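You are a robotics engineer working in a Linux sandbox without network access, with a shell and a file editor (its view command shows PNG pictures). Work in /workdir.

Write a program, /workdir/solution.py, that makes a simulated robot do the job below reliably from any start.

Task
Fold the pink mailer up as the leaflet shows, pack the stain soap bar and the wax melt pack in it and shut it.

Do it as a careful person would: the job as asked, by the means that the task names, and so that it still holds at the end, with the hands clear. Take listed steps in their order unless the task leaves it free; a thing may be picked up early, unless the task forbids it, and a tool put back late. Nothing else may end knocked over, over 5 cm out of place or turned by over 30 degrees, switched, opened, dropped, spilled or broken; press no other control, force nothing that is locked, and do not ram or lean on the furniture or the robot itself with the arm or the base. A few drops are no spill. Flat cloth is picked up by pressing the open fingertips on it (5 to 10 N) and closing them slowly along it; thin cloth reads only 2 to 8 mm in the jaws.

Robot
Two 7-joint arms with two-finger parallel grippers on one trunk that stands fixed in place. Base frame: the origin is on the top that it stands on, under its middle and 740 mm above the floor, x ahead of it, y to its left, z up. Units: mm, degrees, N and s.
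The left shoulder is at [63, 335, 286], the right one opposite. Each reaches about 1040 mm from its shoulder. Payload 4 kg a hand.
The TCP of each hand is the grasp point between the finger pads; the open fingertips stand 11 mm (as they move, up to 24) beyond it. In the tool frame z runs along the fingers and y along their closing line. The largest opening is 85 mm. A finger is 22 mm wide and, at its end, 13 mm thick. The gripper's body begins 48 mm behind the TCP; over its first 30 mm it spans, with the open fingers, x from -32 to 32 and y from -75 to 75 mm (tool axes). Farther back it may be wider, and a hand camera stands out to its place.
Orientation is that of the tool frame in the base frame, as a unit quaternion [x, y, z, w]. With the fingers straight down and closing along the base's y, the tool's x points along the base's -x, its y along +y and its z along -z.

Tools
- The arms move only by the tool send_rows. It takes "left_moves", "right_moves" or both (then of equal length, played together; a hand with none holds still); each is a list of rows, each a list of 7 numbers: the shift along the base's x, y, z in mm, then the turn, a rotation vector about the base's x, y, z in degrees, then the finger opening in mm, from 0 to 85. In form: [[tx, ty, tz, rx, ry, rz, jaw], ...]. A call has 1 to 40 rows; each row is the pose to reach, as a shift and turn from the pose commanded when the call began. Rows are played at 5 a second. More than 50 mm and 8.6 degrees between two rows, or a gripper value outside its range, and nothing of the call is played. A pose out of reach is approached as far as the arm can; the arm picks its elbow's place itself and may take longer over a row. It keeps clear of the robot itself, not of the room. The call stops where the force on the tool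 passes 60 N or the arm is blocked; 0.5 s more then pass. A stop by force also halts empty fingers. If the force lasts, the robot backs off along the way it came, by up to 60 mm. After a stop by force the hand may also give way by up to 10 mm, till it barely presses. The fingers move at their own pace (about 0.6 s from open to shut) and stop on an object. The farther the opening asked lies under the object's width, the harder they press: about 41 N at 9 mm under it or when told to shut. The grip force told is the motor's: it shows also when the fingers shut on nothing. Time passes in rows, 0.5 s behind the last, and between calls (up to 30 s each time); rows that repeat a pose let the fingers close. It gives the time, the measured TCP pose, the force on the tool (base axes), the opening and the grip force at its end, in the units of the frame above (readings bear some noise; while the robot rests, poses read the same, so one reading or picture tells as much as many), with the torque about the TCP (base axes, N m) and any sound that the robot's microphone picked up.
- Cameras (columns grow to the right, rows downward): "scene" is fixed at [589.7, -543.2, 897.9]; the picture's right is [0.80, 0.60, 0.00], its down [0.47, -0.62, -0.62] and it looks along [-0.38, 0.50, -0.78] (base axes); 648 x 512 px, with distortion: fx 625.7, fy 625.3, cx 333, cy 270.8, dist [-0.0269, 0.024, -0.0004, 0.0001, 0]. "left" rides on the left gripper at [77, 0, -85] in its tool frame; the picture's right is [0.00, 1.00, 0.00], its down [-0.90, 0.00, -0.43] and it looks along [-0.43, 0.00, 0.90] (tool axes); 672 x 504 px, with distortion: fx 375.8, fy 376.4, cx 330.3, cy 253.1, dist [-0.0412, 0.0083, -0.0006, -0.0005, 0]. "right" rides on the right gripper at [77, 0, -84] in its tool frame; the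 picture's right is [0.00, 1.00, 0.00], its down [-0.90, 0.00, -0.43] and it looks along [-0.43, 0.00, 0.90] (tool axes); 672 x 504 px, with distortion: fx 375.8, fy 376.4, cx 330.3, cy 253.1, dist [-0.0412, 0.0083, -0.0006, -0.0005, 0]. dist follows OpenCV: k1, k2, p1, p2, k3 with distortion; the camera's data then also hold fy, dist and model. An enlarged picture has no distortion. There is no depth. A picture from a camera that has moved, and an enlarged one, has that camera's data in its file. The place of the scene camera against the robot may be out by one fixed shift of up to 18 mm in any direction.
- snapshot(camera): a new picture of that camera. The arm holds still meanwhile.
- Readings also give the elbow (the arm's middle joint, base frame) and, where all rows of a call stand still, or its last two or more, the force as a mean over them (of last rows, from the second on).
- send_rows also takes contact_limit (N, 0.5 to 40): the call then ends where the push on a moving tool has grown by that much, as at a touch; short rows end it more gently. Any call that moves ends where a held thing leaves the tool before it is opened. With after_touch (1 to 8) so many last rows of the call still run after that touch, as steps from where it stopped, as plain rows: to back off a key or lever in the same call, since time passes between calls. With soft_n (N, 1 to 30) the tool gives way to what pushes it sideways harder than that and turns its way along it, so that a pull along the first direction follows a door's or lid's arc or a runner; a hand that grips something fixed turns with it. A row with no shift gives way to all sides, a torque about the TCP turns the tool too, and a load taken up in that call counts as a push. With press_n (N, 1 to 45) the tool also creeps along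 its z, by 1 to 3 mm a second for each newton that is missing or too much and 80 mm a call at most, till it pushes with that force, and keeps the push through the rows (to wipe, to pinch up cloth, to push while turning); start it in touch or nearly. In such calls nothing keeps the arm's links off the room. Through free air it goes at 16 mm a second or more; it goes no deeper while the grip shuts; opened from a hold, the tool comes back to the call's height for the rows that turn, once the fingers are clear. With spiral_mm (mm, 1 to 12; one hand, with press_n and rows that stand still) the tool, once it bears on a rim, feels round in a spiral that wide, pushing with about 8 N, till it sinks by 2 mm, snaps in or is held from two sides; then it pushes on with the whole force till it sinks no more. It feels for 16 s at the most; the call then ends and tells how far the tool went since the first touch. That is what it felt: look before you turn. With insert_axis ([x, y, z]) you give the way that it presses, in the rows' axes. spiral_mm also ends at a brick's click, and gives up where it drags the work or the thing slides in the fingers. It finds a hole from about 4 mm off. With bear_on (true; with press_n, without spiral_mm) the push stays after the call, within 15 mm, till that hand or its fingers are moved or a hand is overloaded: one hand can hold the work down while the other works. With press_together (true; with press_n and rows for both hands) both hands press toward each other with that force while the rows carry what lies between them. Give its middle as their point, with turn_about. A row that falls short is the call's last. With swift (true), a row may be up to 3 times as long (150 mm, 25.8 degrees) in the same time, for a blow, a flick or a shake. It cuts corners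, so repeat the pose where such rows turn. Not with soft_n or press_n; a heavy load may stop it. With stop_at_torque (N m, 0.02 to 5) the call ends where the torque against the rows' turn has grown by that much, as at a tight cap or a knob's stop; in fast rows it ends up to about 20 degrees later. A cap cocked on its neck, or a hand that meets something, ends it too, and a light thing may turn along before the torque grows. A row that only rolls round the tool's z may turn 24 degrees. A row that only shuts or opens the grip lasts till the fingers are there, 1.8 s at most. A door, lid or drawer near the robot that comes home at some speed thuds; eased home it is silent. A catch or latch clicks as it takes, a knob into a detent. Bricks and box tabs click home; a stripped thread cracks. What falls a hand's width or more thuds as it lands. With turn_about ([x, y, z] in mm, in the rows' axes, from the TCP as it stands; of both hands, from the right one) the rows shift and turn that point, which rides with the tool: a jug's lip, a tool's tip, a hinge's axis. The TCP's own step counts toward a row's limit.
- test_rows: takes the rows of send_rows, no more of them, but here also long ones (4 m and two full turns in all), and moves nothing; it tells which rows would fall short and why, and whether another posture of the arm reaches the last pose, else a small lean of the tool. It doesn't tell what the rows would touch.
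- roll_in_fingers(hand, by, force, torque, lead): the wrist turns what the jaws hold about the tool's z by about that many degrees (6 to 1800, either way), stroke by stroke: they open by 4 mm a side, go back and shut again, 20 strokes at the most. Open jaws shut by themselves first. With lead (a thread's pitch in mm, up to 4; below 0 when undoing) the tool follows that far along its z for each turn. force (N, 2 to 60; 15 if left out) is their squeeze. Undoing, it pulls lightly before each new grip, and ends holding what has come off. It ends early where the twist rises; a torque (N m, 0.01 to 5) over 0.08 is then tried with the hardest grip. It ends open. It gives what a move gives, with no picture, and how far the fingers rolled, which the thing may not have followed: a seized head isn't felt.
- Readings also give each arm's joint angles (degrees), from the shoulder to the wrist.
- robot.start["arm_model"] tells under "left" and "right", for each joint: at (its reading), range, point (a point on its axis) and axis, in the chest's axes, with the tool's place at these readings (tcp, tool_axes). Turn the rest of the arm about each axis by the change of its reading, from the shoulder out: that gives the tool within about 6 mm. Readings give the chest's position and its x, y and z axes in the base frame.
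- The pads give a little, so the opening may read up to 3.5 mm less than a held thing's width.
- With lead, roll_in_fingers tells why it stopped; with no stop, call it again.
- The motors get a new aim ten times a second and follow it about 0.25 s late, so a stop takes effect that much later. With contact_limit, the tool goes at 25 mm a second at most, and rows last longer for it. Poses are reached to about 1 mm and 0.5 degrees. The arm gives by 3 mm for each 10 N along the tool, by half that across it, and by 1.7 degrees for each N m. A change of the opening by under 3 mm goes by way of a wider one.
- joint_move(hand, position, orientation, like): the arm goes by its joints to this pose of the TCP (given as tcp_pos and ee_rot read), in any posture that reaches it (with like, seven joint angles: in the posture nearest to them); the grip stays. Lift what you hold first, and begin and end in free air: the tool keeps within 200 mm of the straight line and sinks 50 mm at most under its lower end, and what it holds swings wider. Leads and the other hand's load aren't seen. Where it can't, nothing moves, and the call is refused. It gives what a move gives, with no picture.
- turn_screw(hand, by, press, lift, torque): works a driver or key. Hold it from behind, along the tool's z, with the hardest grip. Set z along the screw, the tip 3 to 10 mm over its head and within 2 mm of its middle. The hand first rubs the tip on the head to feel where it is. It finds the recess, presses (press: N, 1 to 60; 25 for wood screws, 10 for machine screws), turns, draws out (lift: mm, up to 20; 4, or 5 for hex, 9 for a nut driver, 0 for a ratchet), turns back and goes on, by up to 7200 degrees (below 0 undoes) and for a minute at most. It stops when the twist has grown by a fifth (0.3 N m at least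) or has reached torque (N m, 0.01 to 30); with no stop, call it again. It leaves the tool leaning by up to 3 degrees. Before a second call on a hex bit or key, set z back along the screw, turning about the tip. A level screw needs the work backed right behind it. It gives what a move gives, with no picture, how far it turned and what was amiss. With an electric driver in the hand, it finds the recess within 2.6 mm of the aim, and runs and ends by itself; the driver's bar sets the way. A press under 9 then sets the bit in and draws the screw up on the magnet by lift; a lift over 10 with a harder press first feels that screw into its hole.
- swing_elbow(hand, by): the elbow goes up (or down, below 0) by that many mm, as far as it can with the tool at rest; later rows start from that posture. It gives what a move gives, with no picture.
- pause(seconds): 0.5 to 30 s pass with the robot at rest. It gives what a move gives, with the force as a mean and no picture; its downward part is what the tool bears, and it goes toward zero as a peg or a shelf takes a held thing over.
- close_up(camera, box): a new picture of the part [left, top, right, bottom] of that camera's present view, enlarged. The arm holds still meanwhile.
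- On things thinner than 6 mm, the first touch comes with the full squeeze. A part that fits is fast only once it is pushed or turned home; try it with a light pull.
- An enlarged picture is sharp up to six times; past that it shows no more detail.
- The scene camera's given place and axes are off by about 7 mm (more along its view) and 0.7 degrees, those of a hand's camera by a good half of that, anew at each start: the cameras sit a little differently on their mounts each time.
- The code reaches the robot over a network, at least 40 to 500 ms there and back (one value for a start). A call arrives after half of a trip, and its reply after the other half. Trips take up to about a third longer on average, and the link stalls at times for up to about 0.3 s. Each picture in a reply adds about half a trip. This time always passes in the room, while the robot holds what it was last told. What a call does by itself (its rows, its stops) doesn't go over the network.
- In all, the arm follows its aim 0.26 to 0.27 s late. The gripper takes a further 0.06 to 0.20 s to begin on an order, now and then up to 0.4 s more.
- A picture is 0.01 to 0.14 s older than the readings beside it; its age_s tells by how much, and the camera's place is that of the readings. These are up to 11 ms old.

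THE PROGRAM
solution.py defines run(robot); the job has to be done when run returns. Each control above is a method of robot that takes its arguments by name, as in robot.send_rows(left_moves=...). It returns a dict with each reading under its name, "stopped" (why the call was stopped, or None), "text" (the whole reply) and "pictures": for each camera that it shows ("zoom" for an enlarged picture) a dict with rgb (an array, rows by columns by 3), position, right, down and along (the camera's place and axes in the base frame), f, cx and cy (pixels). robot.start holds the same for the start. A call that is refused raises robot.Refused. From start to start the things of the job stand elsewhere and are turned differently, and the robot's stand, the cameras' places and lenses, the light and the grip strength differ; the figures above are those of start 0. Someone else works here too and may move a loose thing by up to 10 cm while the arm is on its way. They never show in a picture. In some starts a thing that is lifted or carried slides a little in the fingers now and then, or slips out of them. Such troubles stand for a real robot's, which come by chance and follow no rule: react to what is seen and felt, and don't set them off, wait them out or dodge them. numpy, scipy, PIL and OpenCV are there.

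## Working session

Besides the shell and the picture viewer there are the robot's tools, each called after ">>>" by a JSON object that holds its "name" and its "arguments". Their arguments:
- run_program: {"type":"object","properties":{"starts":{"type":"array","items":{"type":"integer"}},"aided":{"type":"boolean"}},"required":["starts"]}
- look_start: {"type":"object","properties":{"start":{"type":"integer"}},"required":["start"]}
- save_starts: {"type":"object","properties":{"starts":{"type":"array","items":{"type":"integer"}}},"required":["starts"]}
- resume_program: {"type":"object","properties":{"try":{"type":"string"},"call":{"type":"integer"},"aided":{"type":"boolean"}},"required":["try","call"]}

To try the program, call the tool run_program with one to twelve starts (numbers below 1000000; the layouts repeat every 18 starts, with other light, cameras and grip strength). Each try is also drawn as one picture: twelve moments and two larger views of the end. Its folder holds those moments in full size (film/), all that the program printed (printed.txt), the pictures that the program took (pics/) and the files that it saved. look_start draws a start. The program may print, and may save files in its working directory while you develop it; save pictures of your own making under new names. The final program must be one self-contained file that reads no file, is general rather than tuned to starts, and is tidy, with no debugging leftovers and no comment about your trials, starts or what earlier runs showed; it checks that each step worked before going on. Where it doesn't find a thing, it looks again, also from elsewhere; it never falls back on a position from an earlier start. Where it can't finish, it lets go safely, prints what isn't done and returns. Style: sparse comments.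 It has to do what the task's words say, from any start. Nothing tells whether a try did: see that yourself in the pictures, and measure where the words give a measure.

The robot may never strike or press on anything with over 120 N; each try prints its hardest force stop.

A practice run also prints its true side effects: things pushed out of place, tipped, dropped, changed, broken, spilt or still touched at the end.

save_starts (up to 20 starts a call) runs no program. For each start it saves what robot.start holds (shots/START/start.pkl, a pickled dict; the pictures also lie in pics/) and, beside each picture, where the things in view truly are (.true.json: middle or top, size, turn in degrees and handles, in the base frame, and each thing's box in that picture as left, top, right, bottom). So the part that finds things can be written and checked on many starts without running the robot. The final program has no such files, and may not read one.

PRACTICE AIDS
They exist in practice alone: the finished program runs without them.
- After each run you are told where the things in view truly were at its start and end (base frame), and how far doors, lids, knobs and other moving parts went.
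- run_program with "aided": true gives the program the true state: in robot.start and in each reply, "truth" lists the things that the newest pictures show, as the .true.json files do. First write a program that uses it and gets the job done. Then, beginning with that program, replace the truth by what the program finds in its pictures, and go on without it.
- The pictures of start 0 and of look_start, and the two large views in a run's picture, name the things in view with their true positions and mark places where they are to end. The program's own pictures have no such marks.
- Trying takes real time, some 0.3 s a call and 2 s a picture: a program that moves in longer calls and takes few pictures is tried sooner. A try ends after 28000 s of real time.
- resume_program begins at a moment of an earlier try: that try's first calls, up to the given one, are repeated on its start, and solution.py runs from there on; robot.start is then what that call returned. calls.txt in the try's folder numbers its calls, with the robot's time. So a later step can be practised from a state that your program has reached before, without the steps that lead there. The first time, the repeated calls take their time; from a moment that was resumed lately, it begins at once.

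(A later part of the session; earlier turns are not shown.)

```bash
cd /workdir && cat src/d_fold.py
```

```text
# ---------------------------------------------------------------- folding

LID_HINGE = np.array([0, 60, 63.5])
FLAP_HINGE = LID_HINGE + 115 * UP
LOOKOUT = tip(190, -25, 120, -90, (8, -10))
STRIP_HOLD = tip(182, 0, 3, -90, (8, -6))
FLOOR_HOLD = tip(45, -2, 3, -90, (12, -8))
INNER_HOLD = tip(40, 5, 3, -90, (2, -22))
BACK_HOLD = tip(55, 95, 3, 100, (12, 22))
BACK_CLEAR = tip(110, 120, 40, 100, (12, 22))
WALL_HOLD = tip(95, 0, 68, -90, (6, -25))
SEAT_HOLD = tip(91, 0, 68, -90, (6, -25))
CORNER_HOLD = tip(95, -35, 68, -90, (8, -30))


class Hand:
    """One hand at the mailer. Its poses are in the mailer's frame, with u counted toward the hand's own side."""

    def __init__(self, name, planner):
        self.name, self.side, self.planner, self.arms, self.mailer = name, SIGN[name], planner, planner.arms, planner.mailer
        self.other, self.hold, self.strain = None, None, np.zeros(3)

    def world(self, pose):
        return reachable(self.name, self.mailer.frame.place(pose, self.side))

    @property
    def aim(self):
        return self.mailer.frame.seen_from(self.arms.aim[self.name], self.side)

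    @property
    def pose(self):
        return self.mailer.frame.seen_from(self.arms.pose(self.name), self.side)

    @property
    def force(self):
        return self.arms.force(self.name) @ self.mailer.frame.axes * [self.side, 1, 1]

    def move(self, *poses, **options):
        trouble = self.planner.go({self.name: [self.world(p) for p in poses]}, **options)
        require(not trouble, f"the {self.name} hand was stopped ({trouble})")

    def travel(self, pose, height, **options):
        self.planner.travel(self.name, self.world(pose), height, **options)

    def grip(self, jaw):
        self.move(opened(self.aim, jaw), rest=1)

    def pinches(self):
        return 1.5 < self.pose[2] < 7

    def carries(self):
        return 43 < self.pose[2] < 57

    def bear(self, pose, force, height=100, pull=(0, 0)):
        """Comes down on the card at this pose and keeps pressing, and pulling along it by that many newtons."""
        press = dict(rest=2, press_n=force, bear_on=True, insert_axis=[0, 0, -1])
        if self.hold is pose:
            return
        if self.hold:
            self.lift()
        self.travel(raised(pose, 12), height)
        self.planner.raise_elbow(self.name)
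        self.hold = pose
        self.move(raised(pose, -force / 4), step=7, rest=1)
        require(self.force[2] > 5, f"the {self.name} hand missed what it was to hold down")
        self.move(self.aim, **press)
        missing = np.array(pull) + self.force[:2]
        if norm(missing) > 3:
            p, R, jaw = self.aim
            self.strain = np.array([*np.clip(0.75 * missing, -8, 8), 0])
            self.move((p + self.strain, R, jaw), step=3, **press)

    def lift(self, by=30):
        """Ends a hold and takes the hand's aim from where it then rests."""
        p, R, jaw = self.aim
        slack, self.strain, self.hold = (p - self.strain, R, jaw), np.zeros(3), None
        self.move(slack, raised(slack, 12), raised(slack, 14 + by), step=20, rest=1)
        self.arms.aim[self.name] = opened(self.arms.pose(self.name), jaw)


def table_poses(rows):
    return [tip(u, v, z, heading, lean) for u, v, z, heading, *lean in rows]


def lift_edge(hand, at, length, height, pushes):
    """Lifts a flat flap by pushing on its edge. at(d, z) puts the finger's face d out from its crease."""
    def arc(*steps):
        return [at((length - overlap * share) * cos(a), (length - overlap * share) * sin(a)) for a, share in steps]

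    outward = at(1, 0)[0] - at(0, 0)[0]
    for wanted in pushes:
        hand.travel(raised(at(length + 9, 0), 14), height)
        hand.move(at(length + 9, -3), at(length - 6, -3), step=6, rest=2)
        give, push = (hand.pose[0] - hand.aim[0]) @ outward, hand.force @ outward
        require(push > 2.5 and give < 14, "the finger did not meet the edge of the card")
        length += give - 6
        overlap = np.clip(wanted * give / push, 4, 17)
        hand.move(at(length - 0.7 * overlap, -3), *arc((0, 0.7), (3, 0.75), (8, 0.88), (14, 1), (22, 1)), step=6, rest=1)
        if hand.force @ outward > 2.5:
            break
        height = 30
    else:
        raise Failed("the finger slid off the edge of the card")
    hand.move(*arc((32, 0.95), (44, 0.8), (56, 0.55)), step=14)
    hand.move(at(length - 10, length), at(length + 6, length))


def push_over(hand, at, length, past):
    """Gets under a lifted flap and bends it past upright."""
    hand.travel(at(length + 6, 2), length)
    stroke = ((length - 8, 2), (length - 14, 10), (38, 24), (28, 34), (18, 31), (4, 28), (-past, 26))
    hand.move(*[at(d, z) for d, z in stroke], step=10, rest=1)
    hand.move(at(47, 40), at(47, 90))


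def pinch_wall(hand, at, height, alone=False):
    """Shuts the fingers on a half raised wall so that it comes upright. at(d, z, jaw) puts them d out from its crease."""
    hand.travel(at(14, 12, 70), height, alone=alone)
    hand.move(*[at(jaw / 5, 6 + jaw / 12, jaw) for jaw in (58, 46, 34, 22, 12, 6, 0)], rest=2)
    require(hand.pinches(), "a raised wall was not caught")


def front_edge(u, heading):
    return lambda d, z: tip(u, -59 - d, z, heading, shift=(0, 11))


def front_pinch(heading, above=4):
    return lambda d, z, jaw: tip(30, -59 - d, z + above, heading, jaw=jaw)


def tilted(grip, a):
    """The grip on the front wall when the floor is swung up by this angle about the back crease."""
    r = np.interp(a, [80, 93], [118, 113])
    pose = swung(grip, np.array([0, -59, 1.5]), [-np.interp(a, [95, 150], [0, 32]), 0, 0])
    return pose[0] + [0, 118 - r * cos(a), r * sin(a)], *pose[1:]


def tilt_floor(hand):
    """Creases the back wall: the other hand pins it while the floor is swung up by the pinched front wall."""
    def card(a):
        centres, radii = hand.mailer.balls(hand.mailer.per_panel({"front": 90, "back": a}, 0 * hand.mailer.state))
        return hand.mailer.frame.world(swung((centres, np.eye(3), 0), np.array([0, 59, 1.5]), [-a, 0, 0])[0]), radii

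    grip = hand.aim
    hand.other.bear(BACK_HOLD, 22, 60)
    hand.move(*[tilted(grip, a) for a in (*range(8, 81, 8), 87, 93)])
    hand.other.lift(8)
    hand.other.move(BACK_CLEAR)
    swept = joined(*[joined(card(a), arm_balls(hand.name, hand.world(tilted(grip, a)))) for a in range(0, 141, 20)])
    hand.planner.make_way(hand.other.name, swept, card(93), 60)
    hand.move(*[tilted(grip, a) for a in (*range(100, 141, 5), 133, 126, 118, 110, 102, 94, 86, *range(78, 0, -8), 0)])


def overbend_back(hand):
    """Pushes the standing lid forward and the back wall far over, so that it rests upright."""
    def at(u, v, z, lean=0):
        return tip(u, v, z, -90, (0, lean))

    angle = min(hand.mailer["back"], 90)
    edge = 59 + 234 * cos(angle), 234 * sin(angle)
    hand.travel(at(65, edge[0] + 30, edge[1] + 25), 270)
    hand.move(at(65, edge[0] + 30, edge[1] - 22))
    hand.move(*[at(a, 70 + 234 * cos(b), 234 * sin(b) - 28) for a, b in np.linspace((65, angle), (40, 92), 5)],
              at(20, -15, 180, 18), at(20, -15, 110, 20), step=15)
    hand.move(at(20, 12, 45, 20), step=15)
    hand.move(at(20, 16, 31, 20), step=8, rest=1)
    hand.move(at(20, 12, 45, 20), at(20, -15, 110, 20), at(20, 0, 180, 18), at(20, 70, 200, 10), at(40, 100, 225), at(40, 100, 260))


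def overbend_front(hand):
    at = front_edge(-20, -90)
    hand.travel(at(60, 20), 280)
    hand.move(at(48, 22), at(29, 38), at(3, 46), *[at(50 * cos(a), 3 + 50 * sin(a)) for a in (105, 120, 135, 150, 160)], step=12, rest=1)
    hand.move(*[at(50 * cos(a), 3 + 50 * sin(a)) for a in (135, 110, 85)], at(16, 90))


def fold_ears(hand):
    hand.travel(tip(180, 20, 90, 0, (24, -16)), 90)
    hand.move(*table_poses([(178, 60, 50, 0, 31, -23), (168, 95, 16, 0, 35, -24), (148, 92, 16, 0, 35, -24)]))
    hand.move(*table_poses([(148, 52, 15, -15, 30, -22), (130, 33, 15, -65, 27, -22), (109, 20, 15, -90, 24, -21),
                            (89, 17, 14, -90, 10, -21), (76, 20, 13, -90, 2, -22)]), step=12, rest=1)
    hand.move(tip(66, -8, 14, -90, (2, -16)), step=7)
    hand.move(*table_poses([(66, -12, 85, -90, 2, -16), (146, -116, 85, -90, 12, -6), (144, -112, 14, -90, 14, -10)]))
    hand.move(*table_poses([(143, -88, 14, -90, 17, -19), (140, -60, 14, -90, 20, -24), (130, -36, 14, -90, 25, -17), (110, -20, 14, -95, 24, -10),
                            (90, -17, 13, -115, 14, -4), (75, -22, 13, -130, 5, 4)]), step=12, rest=1)
    hand.move(tip(68, 6, 14, -110, (4, -12)), step=7)
    hand.move(*table_poses([(68, -8, 85, -90, 4, -16), (150, -30, 90, -90, 10, -10)]))


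def flatten_ears(hand):
    """Presses both ears against their walls, so that they rest square."""
    sweep = ((146, 25), (108, 25), (85, 22), (68, 26), (56, 35), (52, 44.5))
    hand.travel(tip(146, 25, 32, -90, (8, -24)), 100)
    for way, lean in ((1, -24), (-1, 0)):
        path = [tip(u, way * v, 32, -90, (8, lean)) for u, v in sweep]
        hand.move(*path, step=10, rest=1)
        hand.move(*path[-2::-1], step=16)
    hand.move(tip(170, -20, 90))


def clamp_walls(hand):
    """Presses on both ears and draws them together, which holds the front and the back wall upright."""
    def at(z, jaw, v=0):
        return tip(105, v, z, 0, (10, 0), jaw)

    hand.travel(at(95, 85, -20), 95)
    hand.move(at(84, 85))
    hand.move(at(72, 85), *[at(z, jaw) for z, jaw in zip(np.linspace(69, 53, 9), range(80, 35, -5))], step=5, rest=1)


def side_arc(radius, rise, angles, lean=0, jaw=0):
    return [tip(98 + radius * cos(a), 0, rise + radius * sin(a), lean=(lean, 0), jaw=jaw) for a in angles]


def crease_side(hand):
    """Breaks the three creases of a side one by one; it ends half raised in the fingers."""
    def at(d, z):
        return tip(168 + d, 0, z, 180, (0, -3), shift=(-11, 0))

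    outer = hand.mailer[hand.name + " outer"]
    if outer < 9:
        if hand.mailer[hand.name + " inner"] < 12:
            lift_edge(hand, at, 60, 100, (13, 16))
        push_over(hand, at, 60, 6)
    pinch_wall(hand, lambda d, z, jaw: tip(98 + 70 * cos(outer) + d, 0, 70 * sin(outer) + z, jaw=jaw), 80 + outer)
    hand.move(*side_arc(70, 6, [a for a in (10, 20, 30, 45, 60, 75, 90) if a > outer]), *side_arc(74, 2, [72], 18), step=10)
    hand.grip(10)
    hand.move(*side_arc(60.5, 2, [72], 18, 10), step=5)
    hand.grip(0)
    hand.move(*side_arc(61, 2, [60], 10), *side_arc(62, 2, (45, 30, 20, 10, 4)), step=8)
    hand.move(tip(159.5, 0, 6, lean=(-14, 0)), tip(157.5, 0, 6, lean=(-28, 0)), step=3, rest=2)
    hand.move(tip(161, 0, 6, lean=(-14, 0)), tip(162, 0, 7), step=5)
    require(hand.pinches(), "a side slid out of the fingers")
    hand.move(*side_arc(64, 2, (12, 20, 35, 48, 56)), step=8)


def free_side(hand):
    hand.move(*side_arc(66, 3, (68, 80, 90)), step=8)
    hand.move(tip(98, 0, 70, jaw=25), rest=1)
    hand.move(tip(104, 0, 100, jaw=35), tip(110, 0, 145, jaw=35), tip(215, 0, 135, -90, (20, -5), 55))


def roll_side(hand):
    """Rolls a creased side over the ears between the open fingers and draws its tabs into their slots."""
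    def outer_finger(u, z, jaw, lean=0):
        return tip(u, 0, z, -90, (lean, -lean / 4), jaw, (jaw / 2, 0))

    hand.move(outer_finger(240, 120, 55, 20), outer_finger(235, 44, 55, 35))
    hand.move(*[outer_finger(u, z, 55, 35) for u, z in ((170, 42), (137, 42), (124, 49), (111, 54), (101, 55))], step=12)
    hand.move(*[outer_finger(100.5, *row) for row in ((55, 50, 20), (55, 48, 10), (52, 46), (42, 42), (30, 37), (20, 35), (17, 33))], step=6)
    hand.move(tip(88, 0, 17, jaw=24), tip(91, 0, 17, jaw=12), tip(94, 0, 17), step=2, rest=3)
    for z in (7, 2, -2, -6):
        if "click" not in hand.arms.heard and hand.force[2] < 39:
            hand.move(tip(min(hand.aim[0][0] + 0.4 * max(hand.force[0], 0), 98), 0, z), step=3, rest=2)
    hand.move(tip(94, 0, 8, jaw=26), rest=1)
    hand.move(tip(94, 0, 85, jaw=26))


def wing_grip(wing, jaw=0, back=0):
    pose = tip(122, 60, 141 + back, 0, (15, 0))
    return opened(swung(swung(pose, np.array([87.5, 60, 0]), [0, 0, -wing]), LID_HINGE, [4, 0, 0]), jaw)


def fold_wing(hand):
    hand.travel(wing_grip(0, 50, 35), 200)
    hand.move(wing_grip(0, 50))
    hand.grip(0)
    require(hand.pinches(), "a wing of the lid was not caught")
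    hand.move(*map(wing_grip, range(8, 105, 8)), rest=1)
    hand.move(*map(wing_grip, range(96, 63, -8)))
    hand.grip(24)
    hand.move(wing_grip(64, 24, 45))


def flap_grip(lid, flap, jaw=0, back=0):
    pose = tip(45, 60, 208 + back, 0, (15, 0))
    return opened(swung(swung(pose, FLAP_HINGE, [flap, 0, 0]), LID_HINGE, [lid, 0, 0]), jaw)


def fold_flap(hand):
    hand.travel(flap_grip(4, 0, 70, 45), 250)
    hand.move(flap_grip(4, 0, 70))
    hand.grip(0)
    require(hand.pinches(), "the tuck flap was not caught")
    hand.move(*[flap_grip(4 - 29 * t, 95 * t) for t in np.linspace(0, 1, 10)[1:]], rest=1)
    hand.move(*[flap_grip(-25 + 52 * t, 95 - 48 * t) for t in np.linspace(0, 1, 7)[1:]], rest=1)
    hand.grip(30)
    hand.move(flap_grip(22, 44, 30, 45))
    hand.travel(tip(190, 0, 200, -125, (30, -8)), 200)


def corner_hold(lid, u, along, back=0):
    """Open fingers across the crease between lid and wing."""
    point = LID_HINGE + turn([lid, 0, 0]) @ [u, back - 4, along]
    return swung(tip(*point, -125, (40, 0), 50), point, [6 + lid / 2, 0, 0])


def ridge_hold(lid, flap, back=0):
    """Open fingers across the crease between lid and tuck flap."""
    half, reach = 90 - flap / 2, 42 - (flap - 56) * 0.177
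    jaw, depth = 2 * (reach * sin(half) + 1.5 * cos(half)), reach * cos(half) - 1.5 * sin(half) + 1
    pose = tip(12 + back * 0.4, 60, 179.5 - depth + back, 0, (22, 0), jaw)
    return swung(swung(pose, FLAP_HINGE, [-half, 0, 0]), LID_HINGE, [lid, 0, 0])


def together(hands, poses, **options):
    trouble = hands[0].planner.go({hand.name: [hand.world(p) for p in poses] for hand in hands}, **options)
    require(not trouble, f"the hands were stopped ({trouble})")


def tuck_wings(hands):
    """Both hands press the wings in and tip the lid till the wings are between the side walls."""
    for hand in hands:
        hand.travel(corner_hold(12, 170, 90, 15), 140)
    together(hands, [corner_hold(12, 115, 86, 16)])
    together(hands, [corner_hold(11, 92, 86, 8), corner_hold(11, 72, 85, 2)]
             + [corner_hold(lid, 71, 87 - lid / 10) for lid in (16, 22, 28, 34, 39, 44, 49, 54)] + [corner_hold(54, 86, 80)], step=8)


def tuck_flap(hand):
    """This hand curls the flap in behind the front wall; the other backs the box up and then presses the lid down."""
    def on_lid(v, z):
        return tip(58, v, z, 90, (10, 5))

    def behind(u, v, z):
        return tip(u, v, z, 90, (0, 8), 85)

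    other = hand.other
    hand.move(corner_hold(54, 100, 82, 22), corner_hold(54, 140, 86, 50))
    hand.travel(ridge_hold(50, 56, 35), 200)
    hand.move(ridge_hold(50, 56), step=8)
    other.move(corner_hold(54, 100, 82, 22), corner_hold(54, 160, 86, 60))
    other.travel(behind(40, 85, 110), 150)
    other.move(behind(22, 85, 46), behind(20, 73, 44))
    for angles in ((62, 70, 78, 86), (94, 102, 110, 118)):
        hand.move(*[ridge_hold(50, flap) for flap in angles], rest=2)
    hand.move(*[ridge_hold(lid, 118) for lid in (52, 55, 58, 61, 64, 66)], rest=1)
    other.move(behind(22, 80, 105), on_lid(50, 112), on_lid(10, 112), rest=1)
    other.move(on_lid(10, 90), step=6)
    hand.move(opened(ridge_hold(66, 118, 10), 45), opened(ridge_hold(66, 118, 55), 45))
    other.move(on_lid(6, 75), on_lid(5, 60), step=4, rest=2)
    other.lift(60)


def in_slot(side, z, lean, jaw=0):
    """Fingers that hold a pack over one half of the floor, the knuckles leaning clear of the side wall."""
    return opened(tip(31 * side, 2, z, -90, (-7 * side, -lean), 50), jaw)


# The stages of each step: whether its leading hand works, the poses that stretch that arm most, and where the other hand is meanwhile.
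EAR_POSES = table_poses([(180, 20, 90, 0, 24, -16), (168, 95, 16, 0, 35, -24), (148, 52, 15, -15, 30, -22), (130, 33, 15, -65, 27, -22),
                         (144, -112, 14, -90, 14, -10), (143, -88, 14, -90, 17, -19), (140, -60, 14, -90, 20, -24), (75, -22, 13, -130, 5, 4)])
CREASE_POSES = table_poses([(248, 0, 0, 180, 0, -3), (173, 0, 26, 180, 0, -3), (158, 0, 6, -90, -28, 0), (161, 0, 6, -90, 0, 0), (98, 0, 76, -90, 0, 0)])
ROLL_POSES = table_poses([(215, 0, 135, -90, 20, -5), (212, 0, 60, -90, 35, -9), (140, 0, 60, -90, 35, -9), (77, 0, 70, -90, 35, -9), (94, 0, 7, -90, 0, 0)])
WING_POSES = [LOOKOUT, in_slot(1, 14, 18), wing_grip(0, 50, 35), wing_grip(0), wing_grip(104)]
CORNER_POSES = [LOOKOUT, corner_hold(12, 170, 90, 15), corner_hold(11, 72, 85), corner_hold(54, 71, 80), corner_hold(54, 160, 86, 60)]
STAGES = {
    "back": [(True, [tilted(front_pinch(180)(0, 6, 0), a) for a in (0, 48, 93)], BACK_HOLD),
             (True, [tilted(front_pinch(180)(0, 6, 0), a) for a in (93, 116, 140)], tip(260, 120, 150, 100)), (False, [BACK_CLEAR], tip(30, 53, 126, 180))],
    "walls": [(True, table_poses([(20, 16, 31, -90, 0, 20), (65, 223, 170, -90, 0, 0), (65, 223, 246, -90, 0, 0), (20, -15, 180, -90, 0, 18),
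                                  (-20, -130, 20, -90, 0, 0)]), STRIP_HOLD)],
    "ears": [(leading, [*EAR_POSES, LOOKOUT], STRIP_HOLD) for leading in (True, False)],
    "sides": [(True, CREASE_POSES, FLOOR_HOLD), (True, ROLL_POSES, tip(105, 0, 55, 0, (10, 0))),
              (False, CREASE_POSES, INNER_HOLD), (False, [*ROLL_POSES, tip(52, 45, 32, -90, (8, -24))], WALL_HOLD)],
    "wings": [(leading, WING_POSES, CORNER_HOLD) for leading in (True, False)],
    "flap": [(True, [flap_grip(4, 0, 70, 45), flap_grip(4, 0), flap_grip(-25, 95), flap_grip(27, 47), flap_grip(22, 44, 30, 45)], CORNER_HOLD)],
    "corners": [(leading, CORNER_POSES, corner_hold(30, 71, 84)) for leading in (True, False)],
    "tuck": [(True, [ridge_hold(50, 56, 35), ridge_hold(50, 118)], tip(20, 73, 44, 90, (0, 8), 85)),
             (True, [ridge_hold(66, 118), ridge_hold(66, 118, 55)], tip(58, 10, 90, 90, (10, 5))),
             (False, [tip(40, 85, 126, 90, (0, 8), 85)], ridge_hold(50, 56))]}

# The places that the mailer is brought to: the steps done there, its shapes there, and the points that must be over the table.
TRAY = {"front": 86, "back": 86, "ear": 90, "outer": 90, "top": 92, "inner": 88}
STATIONS = {"tilt": (["back"], [{"front": 90, "back": a} for a in (0, 10, 20, 35, 55)], [(60, 20), (-60, 20)]),
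            "walls": (["walls"], [{"front": 90, "back": 55}, {"front": 55, "back": 90}], [(200, -10), (-200, -10)]),
            "ears": (["ears"], [{"front": 75, "back": 72}], [(200, -10), (-200, -10)]),
            "sides": (["sides"], [{"front": 75, "back": 72}], [(230, -10), (-230, -10)]),
            "bend": (["wings", "flap"], [TRAY], [(95, -35), (-95, -35)]),
            "shut": (["corners", "tuck"], [TRAY], [(95, -35), (-95, -35)])}
```

```bash
cd /workdir && cat src/e_job.py
```

```text
# ---------------------------------------------------------------- the job

IN_FRONT = np.array([300, 0, 90])
AROUND = [(560, 330), (80, 520), (120, 150), (380, 680)]
GOOD_DOUBT = np.r_[10, 10, 12, 0, 0, 0, 0]


def apart(a, b):
    """How far two places differ, a degree counting as three mm."""
    difference = (np.asarray(a) - b)[..., :3]
    return norm(difference[..., :2]) + 3 * np.abs(wrap(difference[..., 2]))


class Job:
    def __init__(self, robot):
        self.arms, self.eyes = Arms(robot), Eyes()
        self.mailer = Thing("pink mailer", "pink", mailer_panels(), 3)
        self.goods = [block("stain soap bar", "green", 85, 50, 19), block("wax melt pack", "purple", 90, 50, 20)]
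        self.planner = Planner(self.arms, [self.mailer, *self.goods])
        self.hands = left, right = [Hand(name, self.planner) for name in HANDS]
        left.other, right.other = right, left
        self.stations, self.swept, self.carrier, self.packed = {}, NOTHING, None, []
        self.begun, self.creased = set(), set()
        self.front_plans, self.traction, self.shunned, self.unpinched = [], 0.7, NOTHING, 0

    # ------------------------------------------------------------ looking

    def picture(self, camera):
        shot = self.arms.call("snapshot", camera=camera)["pictures"][camera]
        return Picture(camera, shot, joined(STAND, *map(self.arms.body, HANDS)))

    def watch(self, hands, spot, height=300, roll=None):
        """Takes the best placed of these hands to where its camera looks down on this spot."""
        def wish(x, y, z, heading, turned):
            miss = vec(x, y) - (0.35 * z - 45)[:, None] * vec(cos(heading), sin(heading)) - spot[:2]
            return norm(miss) ** 2 / 40 + (z - height) ** 2 / 8 + (0 if roll is None else (turned - roll) ** 2 / 5)

        alone, standing = len(hands) > 1, self.planner.standing()
        goals = [(*self.planner.free_pose(h, wish, standing if alone else joined(standing, self.arms.body(OTHER[h]))), h) for h in hands]
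        goal, _, hand = min(goals, key=lambda option: option[1])
        self.planner.travel(hand, goal, goal[0][2], alone=alone)

    def survey(self):
        """Maps the room, finds the three things, and finds from the flat mailer how the cameras sit."""
        def scan(hand):
            pictures.append(self.picture(hand))
            p, R, jaw = self.arms.aim[hand]
            steps = [(p + shift * R[:, 1], R, jaw) for shift in (50, -50)]
            self.arms.go({hand: [max(steps, key=lambda pose: self.planner.spare(hand, pose, self.arms.body(OTHER[hand])))]}, rest=1)
            clouds.append((stereo(pictures[-1], self.picture(hand)), pictures[-1].position))

        clouds, visited = [(NOTHING[0], UP)], joined(*map(self.arms.body, HANDS))
        self.planner.room = Room(clouds, visited)
        for spots in ([None, *AROUND[:2]], AROUND[::-1]):
            pictures = []
            for spot in spots:
                for hand in HANDS:
                    if spot:
                        self.watch([hand], np.array(spot) * [1, SIGN[hand]], 320)
                    scan(hand)
                pictures.append(self.picture("scene"))
                self.planner.room = Room(clouds, visited)
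            self.eyes.spot(self.mailer, pictures)
            middle = self.mailer.frame.world(vec(0, 50, 0))
            for hand in sorted(HANDS, key=lambda h: SIGN[h] * middle[1]):
                waiting = self.arms.aim[hand]
                for roll in (100, 0, -100):
                    self.watch([hand], middle, 290, roll * SIGN[hand])
                    scan(hand)
                self.planner.travel(hand, waiting, 290)
            self.eyes.spot(self.mailer, pictures)
            if self.eyes.refine(self.mailer, pictures, np.r_[20, 20, 5, 0 * self.mailer.state[3:]], True)[0] > 0.8:
                break
        else:
            raise Failed("the pink mailer was not found")
        for good in self.goods:
            if not self.find(good, pictures):
                self.seek(good)
        self.planner.room = Room(clouds, visited, joined(*[thing.balls() for thing in self.planner.things]))

    def find(self, good, pictures, nearby=False):
        if nearby:
            self.eyes.match(good, pictures, GOOD_DOUBT)
        else:
            self.eyes.spot(good, pictures)
        share, doubt = self.eyes.refine(good, [picture for picture in pictures if self.eyes.shows(picture, good)], GOOD_DOUBT)
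        return share > 0.5 and doubt[:2].max() < 4

    def seek(self, good):
        """Looks for a good from above where it was last, and then all around."""
        for spot in [good.state[:2].copy(), *[np.array([x, s * y]) for x, y in AROUND for s in (1, -1)]]:
            self.watch(HANDS, spot, 240)
            pictures = [self.picture(camera) for camera in CAMERAS]
            if any(self.find(good, some) for some in (pictures, pictures[:1], pictures[1:2])):
                return
        raise Failed(f"the {good.name} was not found")

    def look(self, folds=()):
        """Finds the mailer again. folds are the angles that the last step should have left."""
        mailer, folds = self.mailer, dict(folds)
        before, expected = mailer.state, mailer.per_panel(folds, mailer.state)
        springy = {panel: 3 for panel in ("front", "back", "lid", "flap", "left wing", "right wing") if mailer[panel]}
        doubt = mailer.per_panel({**springy, **dict.fromkeys(folds, 12)}, np.r_[8, 8, 3, 0 * before[3:]])
        folded, moved = np.r_[1.5, 1.5, 0.5, np.maximum(1.5 * doubt, 7 * (before != 0))[3:]], np.r_[40, 40, 10, doubt[3:]]
        for attempt in range(4):
            pictures, fits = [self.picture(camera) for camera in CAMERAS], []
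            for spreads in ([doubt], [folded], [moved, doubt]):
                mailer.state = expected
                for spread in spreads:
                    self.eyes.match(mailer, pictures, spread, before)
                fits.append((*self.eyes.refine(mailer, pictures, np.maximum(doubt, spread)), mailer.state))
                if fits[-1][0] > 0.85:
                    break
            share, left, mailer.state = max(fits, key=lambda fit: fit[0])
            if share > 0.74 - 0.04 * attempt and left[:2].max() < 2:
                return pictures
            free = [hand for hand in self.hands if not hand.hold and self.arms.state[hand.name + "_grasp_force"] < 5 and hand.pose[0][2] > 80]
            if attempt and free:
                self.watch([free[attempt % len(free)].name], mailer.frame.origin, 280)
        raise Failed("the pink mailer was not recognised")

    # ------------------------------------------------------------ placing the mailer

    def card(self, *shapes):
        flat = 0 * self.mailer.state
        return thinned((np.array([self.mailer.outline(self.mailer.per_panel(shape, flat)) for shape in shapes]), np.array(5.0)), 28)

    def loose_goods(self):
        return joined(NOTHING, *[good.balls() for good in self.goods if good not in self.packed])

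    def roles(self, places, step):
        """The cost of a step at these places with either hand leading."""
        return np.array([sum(self.planner.strain(places, hand if leading else OTHER[hand], poses, hold) for leading, poses, hold in STAGES[step])
                         for hand in HANDS])

    def leader(self, step, place=None):
        return self.hands[self.roles([self.mailer.state[:3] if place is None else place], step).argmin()]

    def station_cost(self, name):
        steps, shapes, rests = STATIONS[name]
        card = self.card(*shapes)
        return lambda places: self.planner.crowding(places, card, rests) + sum(self.roles(places, step).min(0) for step in steps)

    def plan_front(self, tolerable=500):
        """Where and with which hand the front wall is lifted, the finger's poses at its edge, and the other hand's hold."""
        def place_cost(places):
            frames = Frame(*columns(places))
            pinches = [planner.spare(hand, frames.place(stacked([front_pinch(heading)(d, 6, jaw) for d, jaw in ((14, 70), (0, 0))]), SIGN[hand])).min(-1)
                       for hand, heading in product(HANDS, (0, 180))]
            way = np.max([planner.crowding(here + (places - here) * share, blank, rests) for share in (0.3, 0.6, 1)], 0)
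            way_out = gap((frames.world(wall[0]) + vec([[0], [60], [120]], 0, 0)[:, None], wall[1]), STAND).min(0)
            return (squeeze(np.max(pinches, 0)) + planner.crowding(places, wall, rests) + squeeze(way_out)
                    + 3 * np.maximum(way - planner.crowding([here], blank, rests), 0) + 0.8 * apart(places, here))

        def hands_cost(hand, points):
            heading, u, hold_u, hold_heading, *lean = points[:, 3:].T
            frames, at = Frame(*points[:, :3].T), front_edge(u, heading)
            first, last = (frames.place(at(*spot), hand.side) for spot in ((70, 0), (-16, 26)))
            hold = frames.place(tip(hold_u, 25, 3, hold_heading, lean), -hand.side)
            spares = [planner.spare(hand.name, first), planner.spare(hand.name, last), *[planner.spare(hand.other.name, raised(hold, up)) for up in (0, 60)]]
            return (squeeze(np.array(spares)).sum(0) + 3 * squeeze(between(arm_balls(hand.name, last), arm_balls(hand.other.name, hold)), 12)
                    + 10 * squeeze(20 - np.abs(np.abs(u) - 50), 0) + (u + hold_u) ** 2 / 60 + norm(vec(*lean)) ** 2 / 8
                    + squeeze(planner.room.support(first[0]), 10) / 10)

        planner, here, rests = self.planner, self.mailer.state[:3], [(0, 25)]
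        blank, wall = self.card({}), self.card({"front": 60}, {"front": 110})
        wall = tuple(part[wall[0][:, 2] > 10] for part in wall)
        options = grid((-90, 90), (-40, 40), [0], (80, -100), (-12, 12), [12])
        for shifts, earlier in (([0], []), (range(-300, 301, 50), self.front_plans)):
            places = here + grid(shifts, shifts, shifts) * [1, 1, 0.35]
            starts = earlier + [[*place, *option] for place in places[place_cost(places).argsort()[:150]] for option in options]
            spread = np.r_[np.array([25, 25, 8]) * (len(shifts) > 1), 0, 15, 20, 35, 6, 5]
            plans = [(*search(lambda x: place_cost(x[:, :3]) + hands_cost(hand, x), starts, spread, 14), hand) for hand in self.hands]
            (*place, heading, u, hold_u, hold_heading, lean_u, lean_v), least, hand = min(plans, key=lambda plan: plan[1])
            if least < tolerable:
                break
        self.front_plans = [plan[0] for plan in plans]
        return np.array(place), hand, front_edge(u, heading), tip(hold_u, 25, 3, hold_heading, (lean_u, lean_v))

    def plan_carry(self, start, station, shape, avoid):
        """The hand, the heading of its pinch on the front wall, and the mailer's way to this station."""
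        goal, plans = self.stations[station], []
        wanted = self.carrier or (self.leader("back", goal), 180)
        for hand, heading in [wanted, *[option for option in product(self.hands, (180, 0)) if option != wanted]]:
            at = front_pinch(heading)
            path, cost = self.planner.slide(hand.name, at(0, 6, 0), start, goal, self.card({**shape, "front": 90}), avoid)
            if self.carrier != (hand, heading):
                cost += squeeze(self.planner.spare(hand.name, Frame(*start).place(at(14, 12, 70), hand.side)))
            plans.append((cost + 200 * bool(plans), hand, heading, path))
            if plans[0][0] < 300:
                break
        return min(plans, key=lambda plan: plan[0])[1:]

    def plan(self):
        """Chooses the stations, and notes what the card and the hands will sweep on the way."""
        def best_place(near, *names):
            places = np.r_[grid(range(230, 480, 35), range(-400, 401, 40), range(20, 170, 18)), [near]]
            return search(lambda x: sum(costs[name](x) for name in names) + 0.7 * apart(x, near), places, (20, 25, 8), 14, 40, 5)[0]

        costs = {name: self.station_cost(name) for name in STATIONS}
        bench = IN_FRONT
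        for names in (["walls", "ears", "sides"], ["tilt"], ["bend", "shut"]):
            shared = best_place(bench, *names)
            for name in names:
                self.stations[name] = shared if costs[name]([shared]) < 100 or len(names) == 1 else best_place(shared, name)
            bench = self.stations["sides"]
        start, bodies = self.plan_front()[0], [self.mailer.balls()]
        for (name, (steps, shapes, _)), shape in zip(STATIONS.items(), ({}, {"back": 55}, {"back": 72}, {"back": 72}, TRAY, TRAY)):
            hand, heading, path = self.plan_carry(start, name, shape, NOTHING)
            frames, start, card = Frame(*columns(path)), self.stations[name], self.card(shape)
            bodies += [(frames.world(card[0]), card[1]), hand_balls(frames.place(front_pinch(heading)(14, 6, 70), hand.side))]
            poses = stacked([pose for step in steps for _, poses, hold in STAGES[step] for pose in (*poses, hold)])
            bodies += [hand_balls(Frame(*start).place(poses, side)) for side in (1, -1)]
        self.swept = joined(*map(thinned, bodies))

    def plan_drag(self, path):
        """For each hand the spot of the flat mailer that it presses on along this path, leaning away where its shoulder is near."""
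        spots = np.r_[grid((-60, 0, 60), range(-60, 241, 60)), grid((-180, -120, 120, 180), [0]), grid((-105, 105), (90, 190))]
        u, v, heading = np.array([[*spot, heading] for spot in spots for heading in range(0, 360, 45)]).T
        frames, costs, grips = Frame(*columns(path)), [], []
        for hand in HANDS:
            away = vec(u, v) - Frame(*path[len(path) // 2]).local(SHOULDER[hand])[:2]
            lean = np.clip((350 - norm(away)) / 5.4, 0, 22)
            grips.append(tip(u, v, 3, heading, away.T * lean / norm(away)))
            poses = frames.place(grips[-1])
            costs.append((squeeze(self.planner.spare(hand, poses, self.shunned), 32) + squeeze(self.planner.room.support(poses[0]))).max(0)
                         + lean + np.abs(wrap(path[0, 2] + heading - bearing(self.arms.aim[hand][1][:, 0]))) / 10)
        costs = costs[0][:, None] + costs[1] + squeeze(norm(vec(u, v)[:, None] - vec(u, v)), 230) / 20
        pairs = np.unravel_index(costs.ravel().argsort()[:2500], costs.shape)
        arms = [arm_balls(hand, Frame(*columns(path[::7])).place((p[k], R[k], 0))) for hand, (p, R, _), k in zip(HANDS, grips, pairs)]
        best = (costs[pairs] + squeeze(between(*arms), 35).max(0)).argmin()
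        return {hand: (p[k[best]], R[k[best]], 0) for hand, (p, R, _), k in zip(HANDS, grips, pairs)}

    def drag(self, goal):
        """Draws the flat mailer toward this place under two fingertips, allowing for their slipping on it."""
        here = self.mailer.state[:3].copy()
        way = np.r_[goal[:2] - here[:2], wrap(goal[2] - here[2])]
        path = here + way * np.linspace(0, min(1 / self.traction, 150 / apart(goal, here)), 8)[:, None]
        grips = self.plan_drag(path)
        for hand, grip in grips.items():
< truncated lines 241-282 >
...arm_balls(hand.name, raised(opened(poses, 85), up)) for up in (0, 90)] + [(Frame(*columns(path)).world(card[0]), card[1])]
        self.planner.make_way(hand.other.name, joined(*map(thinned, swept)))
        trouble = self.planner.go({hand.name: unstacked(reachable(hand.name, poses))}, step=40)
        self.mailer.state[:3] = min(path, key=lambda place: norm(Frame(*place).place(front_pinch(heading)(0, 6, 0), hand.side)[0] - self.arms.pose(hand.name)[0]))
        require(not trouble and hand.pinches(), "the mailer was lost on its way")
        self.look()

    # ------------------------------------------------------------ moving the goods

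    def grasp_costs(self, places, grips, avoid):
        poses = opened(Frame(*columns(places)).place(grips), 78)
        return np.array([squeeze(self.planner.spare(hand, poses, avoid)) + squeeze(self.planner.spare(hand, raised(poses, 55), avoid))
                         + norm(poses[0] - SHOULDER[hand]) / 5 for hand in HANDS])

    def plan_grasp(self, good, box=None):
        """The cost, the hand, its grip in the good's frame and its lean; with the box's state, for a grip that can be lowered into it."""
        way, lean, aside = grid((0, 180), *((range(-30, 36, 5), (-8, 0, 8)) if box is None else (range(10, 26, 5), [0]))).T
        grips = tip(0, 0, 9 + np.abs(aside) / 3, way, (lean * cos(way), aside), 50)
        avoid = joined(self.planner.standing(good, self.mailer), self.mailer.balls(box))
        costs = self.grasp_costs(good.state[:3], grips, tuple(part[avoid[0][:, 2] > 8] for part in avoid)) + (lean - 18) ** 2 / 10 + aside ** 2
        h, k = np.unravel_index(costs.argmin(), costs.shape)
        return costs[h, k], self.hands[h], (grips[0][k], grips[1][k], 0), lean[k]

    def pick(self, good, packing):
        for _ in range(3):
            _, hand, grip, lean = self.plan_grasp(good, self.mailer.state if packing else None)
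            planned, above = good.state.copy(), opened(raised(good.frame.place(grip), 55), 78)
            self.planner.travel(hand.name, above, 90, alone=True)
            if not self.find(good, [self.picture(hand.name)], nearby=True):
                good.state = planned
                self.seek(good)
            elif apart(good.state, planned) < 40:
                break
        else:
            raise Failed(f"the {good.name} did not stay in its place")
        pose = hand.mailer.frame.seen_from(opened(good.frame.place(grip), 78), hand.side)
        hand.move(raised(pose, 40))
        hand.move(pose, step=5, contact_limit=10)
        hand.grip(0)
        hand.move(raised(hand.aim, 35), carrying=True)
        require(hand.carries(), f"the {good.name} was not caught")
        return hand, grip, lean

    def park(self, good):
        """Sets a good down out of the way, where it can be picked up for packing."""
        def cost(places):
            down = self.grasp_costs(places, stacked([grip]), standing)[HANDS.index(hand.name), :, 0]
            up = self.grasp_costs(places, later, joined(others, tray)).min((0, 2))
            near = gap((vec(*places.T[:2], 10)[:, None], np.array([50.0])), joined(self.swept, others))
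            return down + up + 2 * squeeze(near, 45) + self.planner.crowding(places, shape, [(45, 45), (-45, -45), (45, -45), (-45, 45)]) + norm(places[:, :2] - good.state[:2]) / 4

        hand, grip, _ = self.pick(good, False)
        standing, others = self.planner.standing(good), self.planner.standing(good, self.mailer)
        tray, shape = self.mailer.balls(self.finished_tray()), good.balls(np.r_[0, 0, 0, good.state[3:]])
        later = tip(0, 0, 9, np.array([0, 180]), (np.array([18, -18]), 0), 50)
        place = search(cost, grid(range(0, 600, 50), range(-700, 701, 50), range(0, 360, 60)), (30, 30, 25))[0]
        pose = Frame(*place).place(grip)
        self.planner.travel(hand.name, raised(pose, 30), 50, good, alone=True)
        good.state[:3] = place
        self.set_down(hand, hand.mailer.frame.seen_from(raised(pose, -1), hand.side), 75, 55)
        require(self.find(good, [self.picture(hand.name), self.picture("scene")], nearby=True), f"the {good.name} was lost")

    def set_down(self, hand, pose, jaw, then_up):
        require(hand.carries(), "a good slid out of the fingers")
        hand.move(raised(pose, 26), carrying=True)
        self.arms.go({hand.name: [hand.world(pose)]}, step=5, rest=1, carrying=True, contact_limit=12)
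        hand.grip(jaw)
        hand.move(raised(hand.aim, then_up))

    def finished_tray(self):
        return self.mailer.per_panel(TRAY, np.r_[self.stations["bend"], 0 * self.mailer.state[3:]])

    def clear(self, good):
        if gap(good.balls(), self.swept) < 8 or self.plan_grasp(good, self.finished_tray())[0] > 500:
            self.park(good)

    def inside(self, good):
        u, v, _ = self.mailer.frame.local(good.frame.origin)
        return abs(u) < 80 and abs(v) < 50

    def pack(self, good):
        if self.inside(good):
            return
        if self.plan_grasp(good, self.mailer.state)[0] > 700:
            self.park(good)
        hand, _, lean = self.pick(good, True)
        side = -np.sign(self.mailer.frame.local(self.packed[0].frame.origin)[0]) * hand.side if self.packed else 1
        hand.travel(in_slot(side, 105, lean), 100, load=good, alone=True)
        good.state[:3] = *hand.world(in_slot(side, 14, 0))[0][:2], self.mailer.state[2] + 90
        self.look()
        hand.move(in_slot(side, 105, lean), carrying=True)
        self.set_down(hand, in_slot(side, 14, lean), 57, 100)
        require(self.find(good, self.look(), nearby=True) and self.inside(good), f"the {good.name} is not in the mailer")

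    # ------------------------------------------------------------ the leaflet's steps

    def raise_front(self):
        for tolerable in (500, *range(150, 800, 40)):
            place, hand, at, hold = self.plan_front(tolerable)
            if apart(place, self.mailer.state[:3]) > 1:
                self.drag(place)
                continue
            hand.other.travel(raised(hold, 60), 120, alone=True)
            hand.travel(at(90, 80), 120)
            self.look()
            if apart(place, self.mailer.state[:3]) < 25:
                place = self.mailer.state[:3].copy()
                hand.other.bear(hold, 35, 0, (0, -8))
                self.look()
                if apart(place, self.mailer.state[:3]) < 20:
                    break
                hand.other.lift(90)
        else:
            raise Failed("the mailer could not be put where its front wall is in reach")
        if self.mailer["front"] < 12:
            lift_edge(hand, at, 62, 0, (16, 19))
        push_over(hand, at, 62, 16)
        hand.other.lift(90)

    def raise_back(self):
        for _ in range(2):
            self.bring("tilt")
            self.take(self.leader("back"), 180)
        tilt_floor(self.carrier[0])

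    def hold_strip(self, hand):
        """This hand holds its side's strip down; the other lets go and looks on."""
        if self.carrier and self.carrier[0] is hand:
            self.hold_strip(hand.other)
        if not hand.hold:
            hand.bear(STRIP_HOLD, 38, 120)
            self.release()
            if hand.other.hold:
                hand.other.lift()
            hand.other.travel(LOOKOUT, 100)
            self.look()

    def square_walls(self):
        self.bring("walls")
        hand = self.leader("walls")
        self.hold_strip(hand.other)
        if self.mailer["back"] < 66:
            overbend_back(hand)
        overbend_front(hand)
        hand.travel(LOOKOUT, 100)

    def turn_ears(self, hand):
        self.bring("ears")
        self.hold_strip(hand.other)
        fold_ears(hand)
        hand.travel(LOOKOUT, 100)

    def crease(self, hand, folds=()):
        """Creases this hand's side, which may lie half raised if it was begun before."""
        hand.travel(LOOKOUT, 100)
        self.look({**dict(folds), **{f"{hand.name} {panel}": 15 for panel in ("outer", "top", "inner") if hand in self.begun}})
        self.begun.add(hand)
        self.arms.heard = ""
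        crease_side(hand)
        self.creased.add(hand)

    def first_side(self, hand):
        if hand not in self.creased:
            self.bring("sides")
            if self.carrier:
                self.hold_strip(self.carrier[0].other)
            hand.other.bear(FLOOR_HOLD, 35, pull=(-6, 0))
            if hand.hold:
                hand.lift()
            self.crease(hand)
            hand.other.lift(90)
            self.look({f"{hand.name} outer": 45, f"{hand.name} top": 45, f"{hand.name} inner": 8})
            clamp_walls(hand.other)
            self.look({"front": 88, "back": 88})
            free_side(hand)
        else:
            hand.travel(tip(215, 0, 135, -90, (20, -5), 55), 135)
            clamp_walls(hand.other)
        self.lock_side(hand)
        hand.other.lift(50)
        hand.other.travel(LOOKOUT, 100)

    def second_side(self, hand):
        if hand not in self.creased:
            hand.other.bear(WALL_HOLD, 32, 85)
            flatten_ears(hand)
            hand.other.bear(INNER_HOLD, 35, 85, (-6, 0))
            self.crease(hand, {f"{hand.name} {wall} ear": 90 for wall in ("front", "back")})
            free_side(hand)
        else:
            hand.travel(tip(215, 0, 135, -90, (20, -5), 55), 135)
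        hand.other.bear(WALL_HOLD, 25, 85)
        self.lock_side(hand)
        self.end_holds(60)
        for each in self.hands:
            each.travel(LOOKOUT, 100)

    def lock_side(self, hand):
        if self.mailer[hand.name + " outer"] < 80:
            self.look({f"{hand.name} outer": 45, f"{hand.name} top": 28, f"{hand.name} inner": 22})
            self.arms.heard = ""
        roll_side(hand)
        self.look({f"{hand.name} {panel}": TRAY[panel.split()[-1]] for panel in ("outer", "top", "inner", "front ear", "back ear")})
        require(self.mailer[hand.name + " outer"] > 80, "a side sprang open")
        hand.bear(SEAT_HOLD, 36, 85)
        require("click" in self.arms.heard, "the tabs of a side did not click home")

    def place_tray(self, station):
        self.bring(station)
        self.release()

    def hold_corner(self, hand):
        if not hand.hold:
            if hand.other.hold:
                hand.other.lift(50)
            hand.other.travel(raised(LOOKOUT, 60), 100, alone=True)
            hand.bear(CORNER_HOLD, 25)
            self.look()

    def bend_wing(self, hand):
        self.hold_corner(hand.other)
        fold_wing(hand)
        hand.move(raised(LOOKOUT, 80))

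    def bend_flap(self, hand):
        self.hold_corner(hand.other)
        fold_flap(hand)
        hand.other.lift(50)
        hand.other.move(tip(170, -45, 120, -90, (8, -20)))

    def shut(self):
        tuck_wings(self.hands)
        self.look({"lid": 52, "wing": 88})
        tuck_flap(self.leader("tuck"))
        for hand in self.hands:
            hand.travel(raised(LOOKOUT, 40), 160)
        self.arms.call("pause", seconds=3)

    # ------------------------------------------------------------ the whole

    def let_go(self):
        """Opens the fingers where they hold something and draws both hands up."""
        self.carrier = None
        for hand in HANDS:
            p, R, jaw = self.arms.pose(hand)
            if jaw > 40 and self.arms.state[hand + "_grasp_force"] > 5 and self.planner.room.support(p) > 30:
                self.arms.go({hand: [(p * [1, 1, 0] + 20 * UP, R, 0)]}, step=5, carrying=True, contact_limit=8)
                p, R, jaw = self.arms.pose(hand)
            jaw = min(jaw + 20, 85) if jaw > 1.5 else 0
            self.arms.go({hand: [(p, R, jaw)]}, rest=1)
            back = p - 40 * R[:, 2], R, jaw
            self.planner.go({hand: [reachable(hand, pose) for pose in (back, raised(back, max(120 - back[0][2], 0)))]}, step=15)
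            self.arms.aim[hand] = opened(self.arms.pose(hand), jaw)
        for hand in self.hands:
            hand.hold, hand.strain = None, np.zeros(3)

    def fold(self, step, folds, slack, *args):
        """Repeats a step till its panels stand within slack of these angles."""
        for _ in range(3):
            try:
                step(*args)
                self.look(folds)
                if all(self.mailer[panel] > angle - slack for panel, angle in folds.items()):
                    return
                trouble = Failed("the card sprang back")
            except Failed as failure:
                trouble = failure
                self.let_go()
                self.look({panel: (self.mailer[panel] + angle) / 2 for panel, angle in folds.items()})
        raise trouble

    def handle(self, step, good):
        for tries_left in (3, 2, 1, 0):
            try:
                return step(good)
            except Failed:
                if not tries_left:
                    raise
                self.let_go()
                self.look()
                self.seek(good)

    def steps(self):
        """Does the job, and names each part before it begins."""
        yield "finding the things"
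        self.survey()
        self.plan()
        yield "making room for the mailer"
        for good in self.goods:
            self.handle(self.clear, good)
        yield "raising the front and the back wall"
        self.fold(self.raise_front, {"front": 52}, 16)
        self.fold(self.raise_back, {"back": 55}, 17)
        self.fold(self.square_walls, {"front": 75, "back": 75}, 11)
        yield "turning the ears in"
        first = self.leader("walls")
        for hand in (first, first.other):
            self.fold(self.turn_ears, {f"{hand.name} {wall} ear": 68 for wall in ("front", "back")}, 22, hand)
        yield "rolling the side walls"
        first = self.leader("sides", self.stations["sides"])
        for step, hand in ((self.first_side, first), (self.second_side, first.other)):
            self.fold(step, {f"{hand.name} outer": 90, "front": 86, "back": 86}, 22, hand)
        yield "packing the goods"
        self.fold(self.place_tray, {}, 0, "bend")
        for good in self.goods:
            self.handle(self.pack, good)
            self.packed.append(good)
            self.planner.things.remove(good)
        yield "folding the wings and the tuck flap"
        self.fold(self.place_tray, {}, 0, "bend")
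        last = self.leader("flap")
        for hand in (last.other, last):
            self.fold(self.bend_wing, {f"{hand.name} wing": 51}, 20, hand)
        self.fold(self.bend_flap, {"flap": 47, "lid": 7}, 20, last)
        yield "shutting the lid"
        self.fold(self.place_tray, {}, 0, "shut")
        self.fold(self.shut, {"lid": 90, "flap": 88, "back": 90}, 8)


def run(robot):
    job, part = Job(robot), None
    try:
        for part in job.steps():
            print(part)
        print("The mailer is packed and shut.")
    except Exception as trouble:
        print(f"Not done from {part} on: {trouble}.")
        with suppress(Failed, robot.Refused):
            job.let_go()
```

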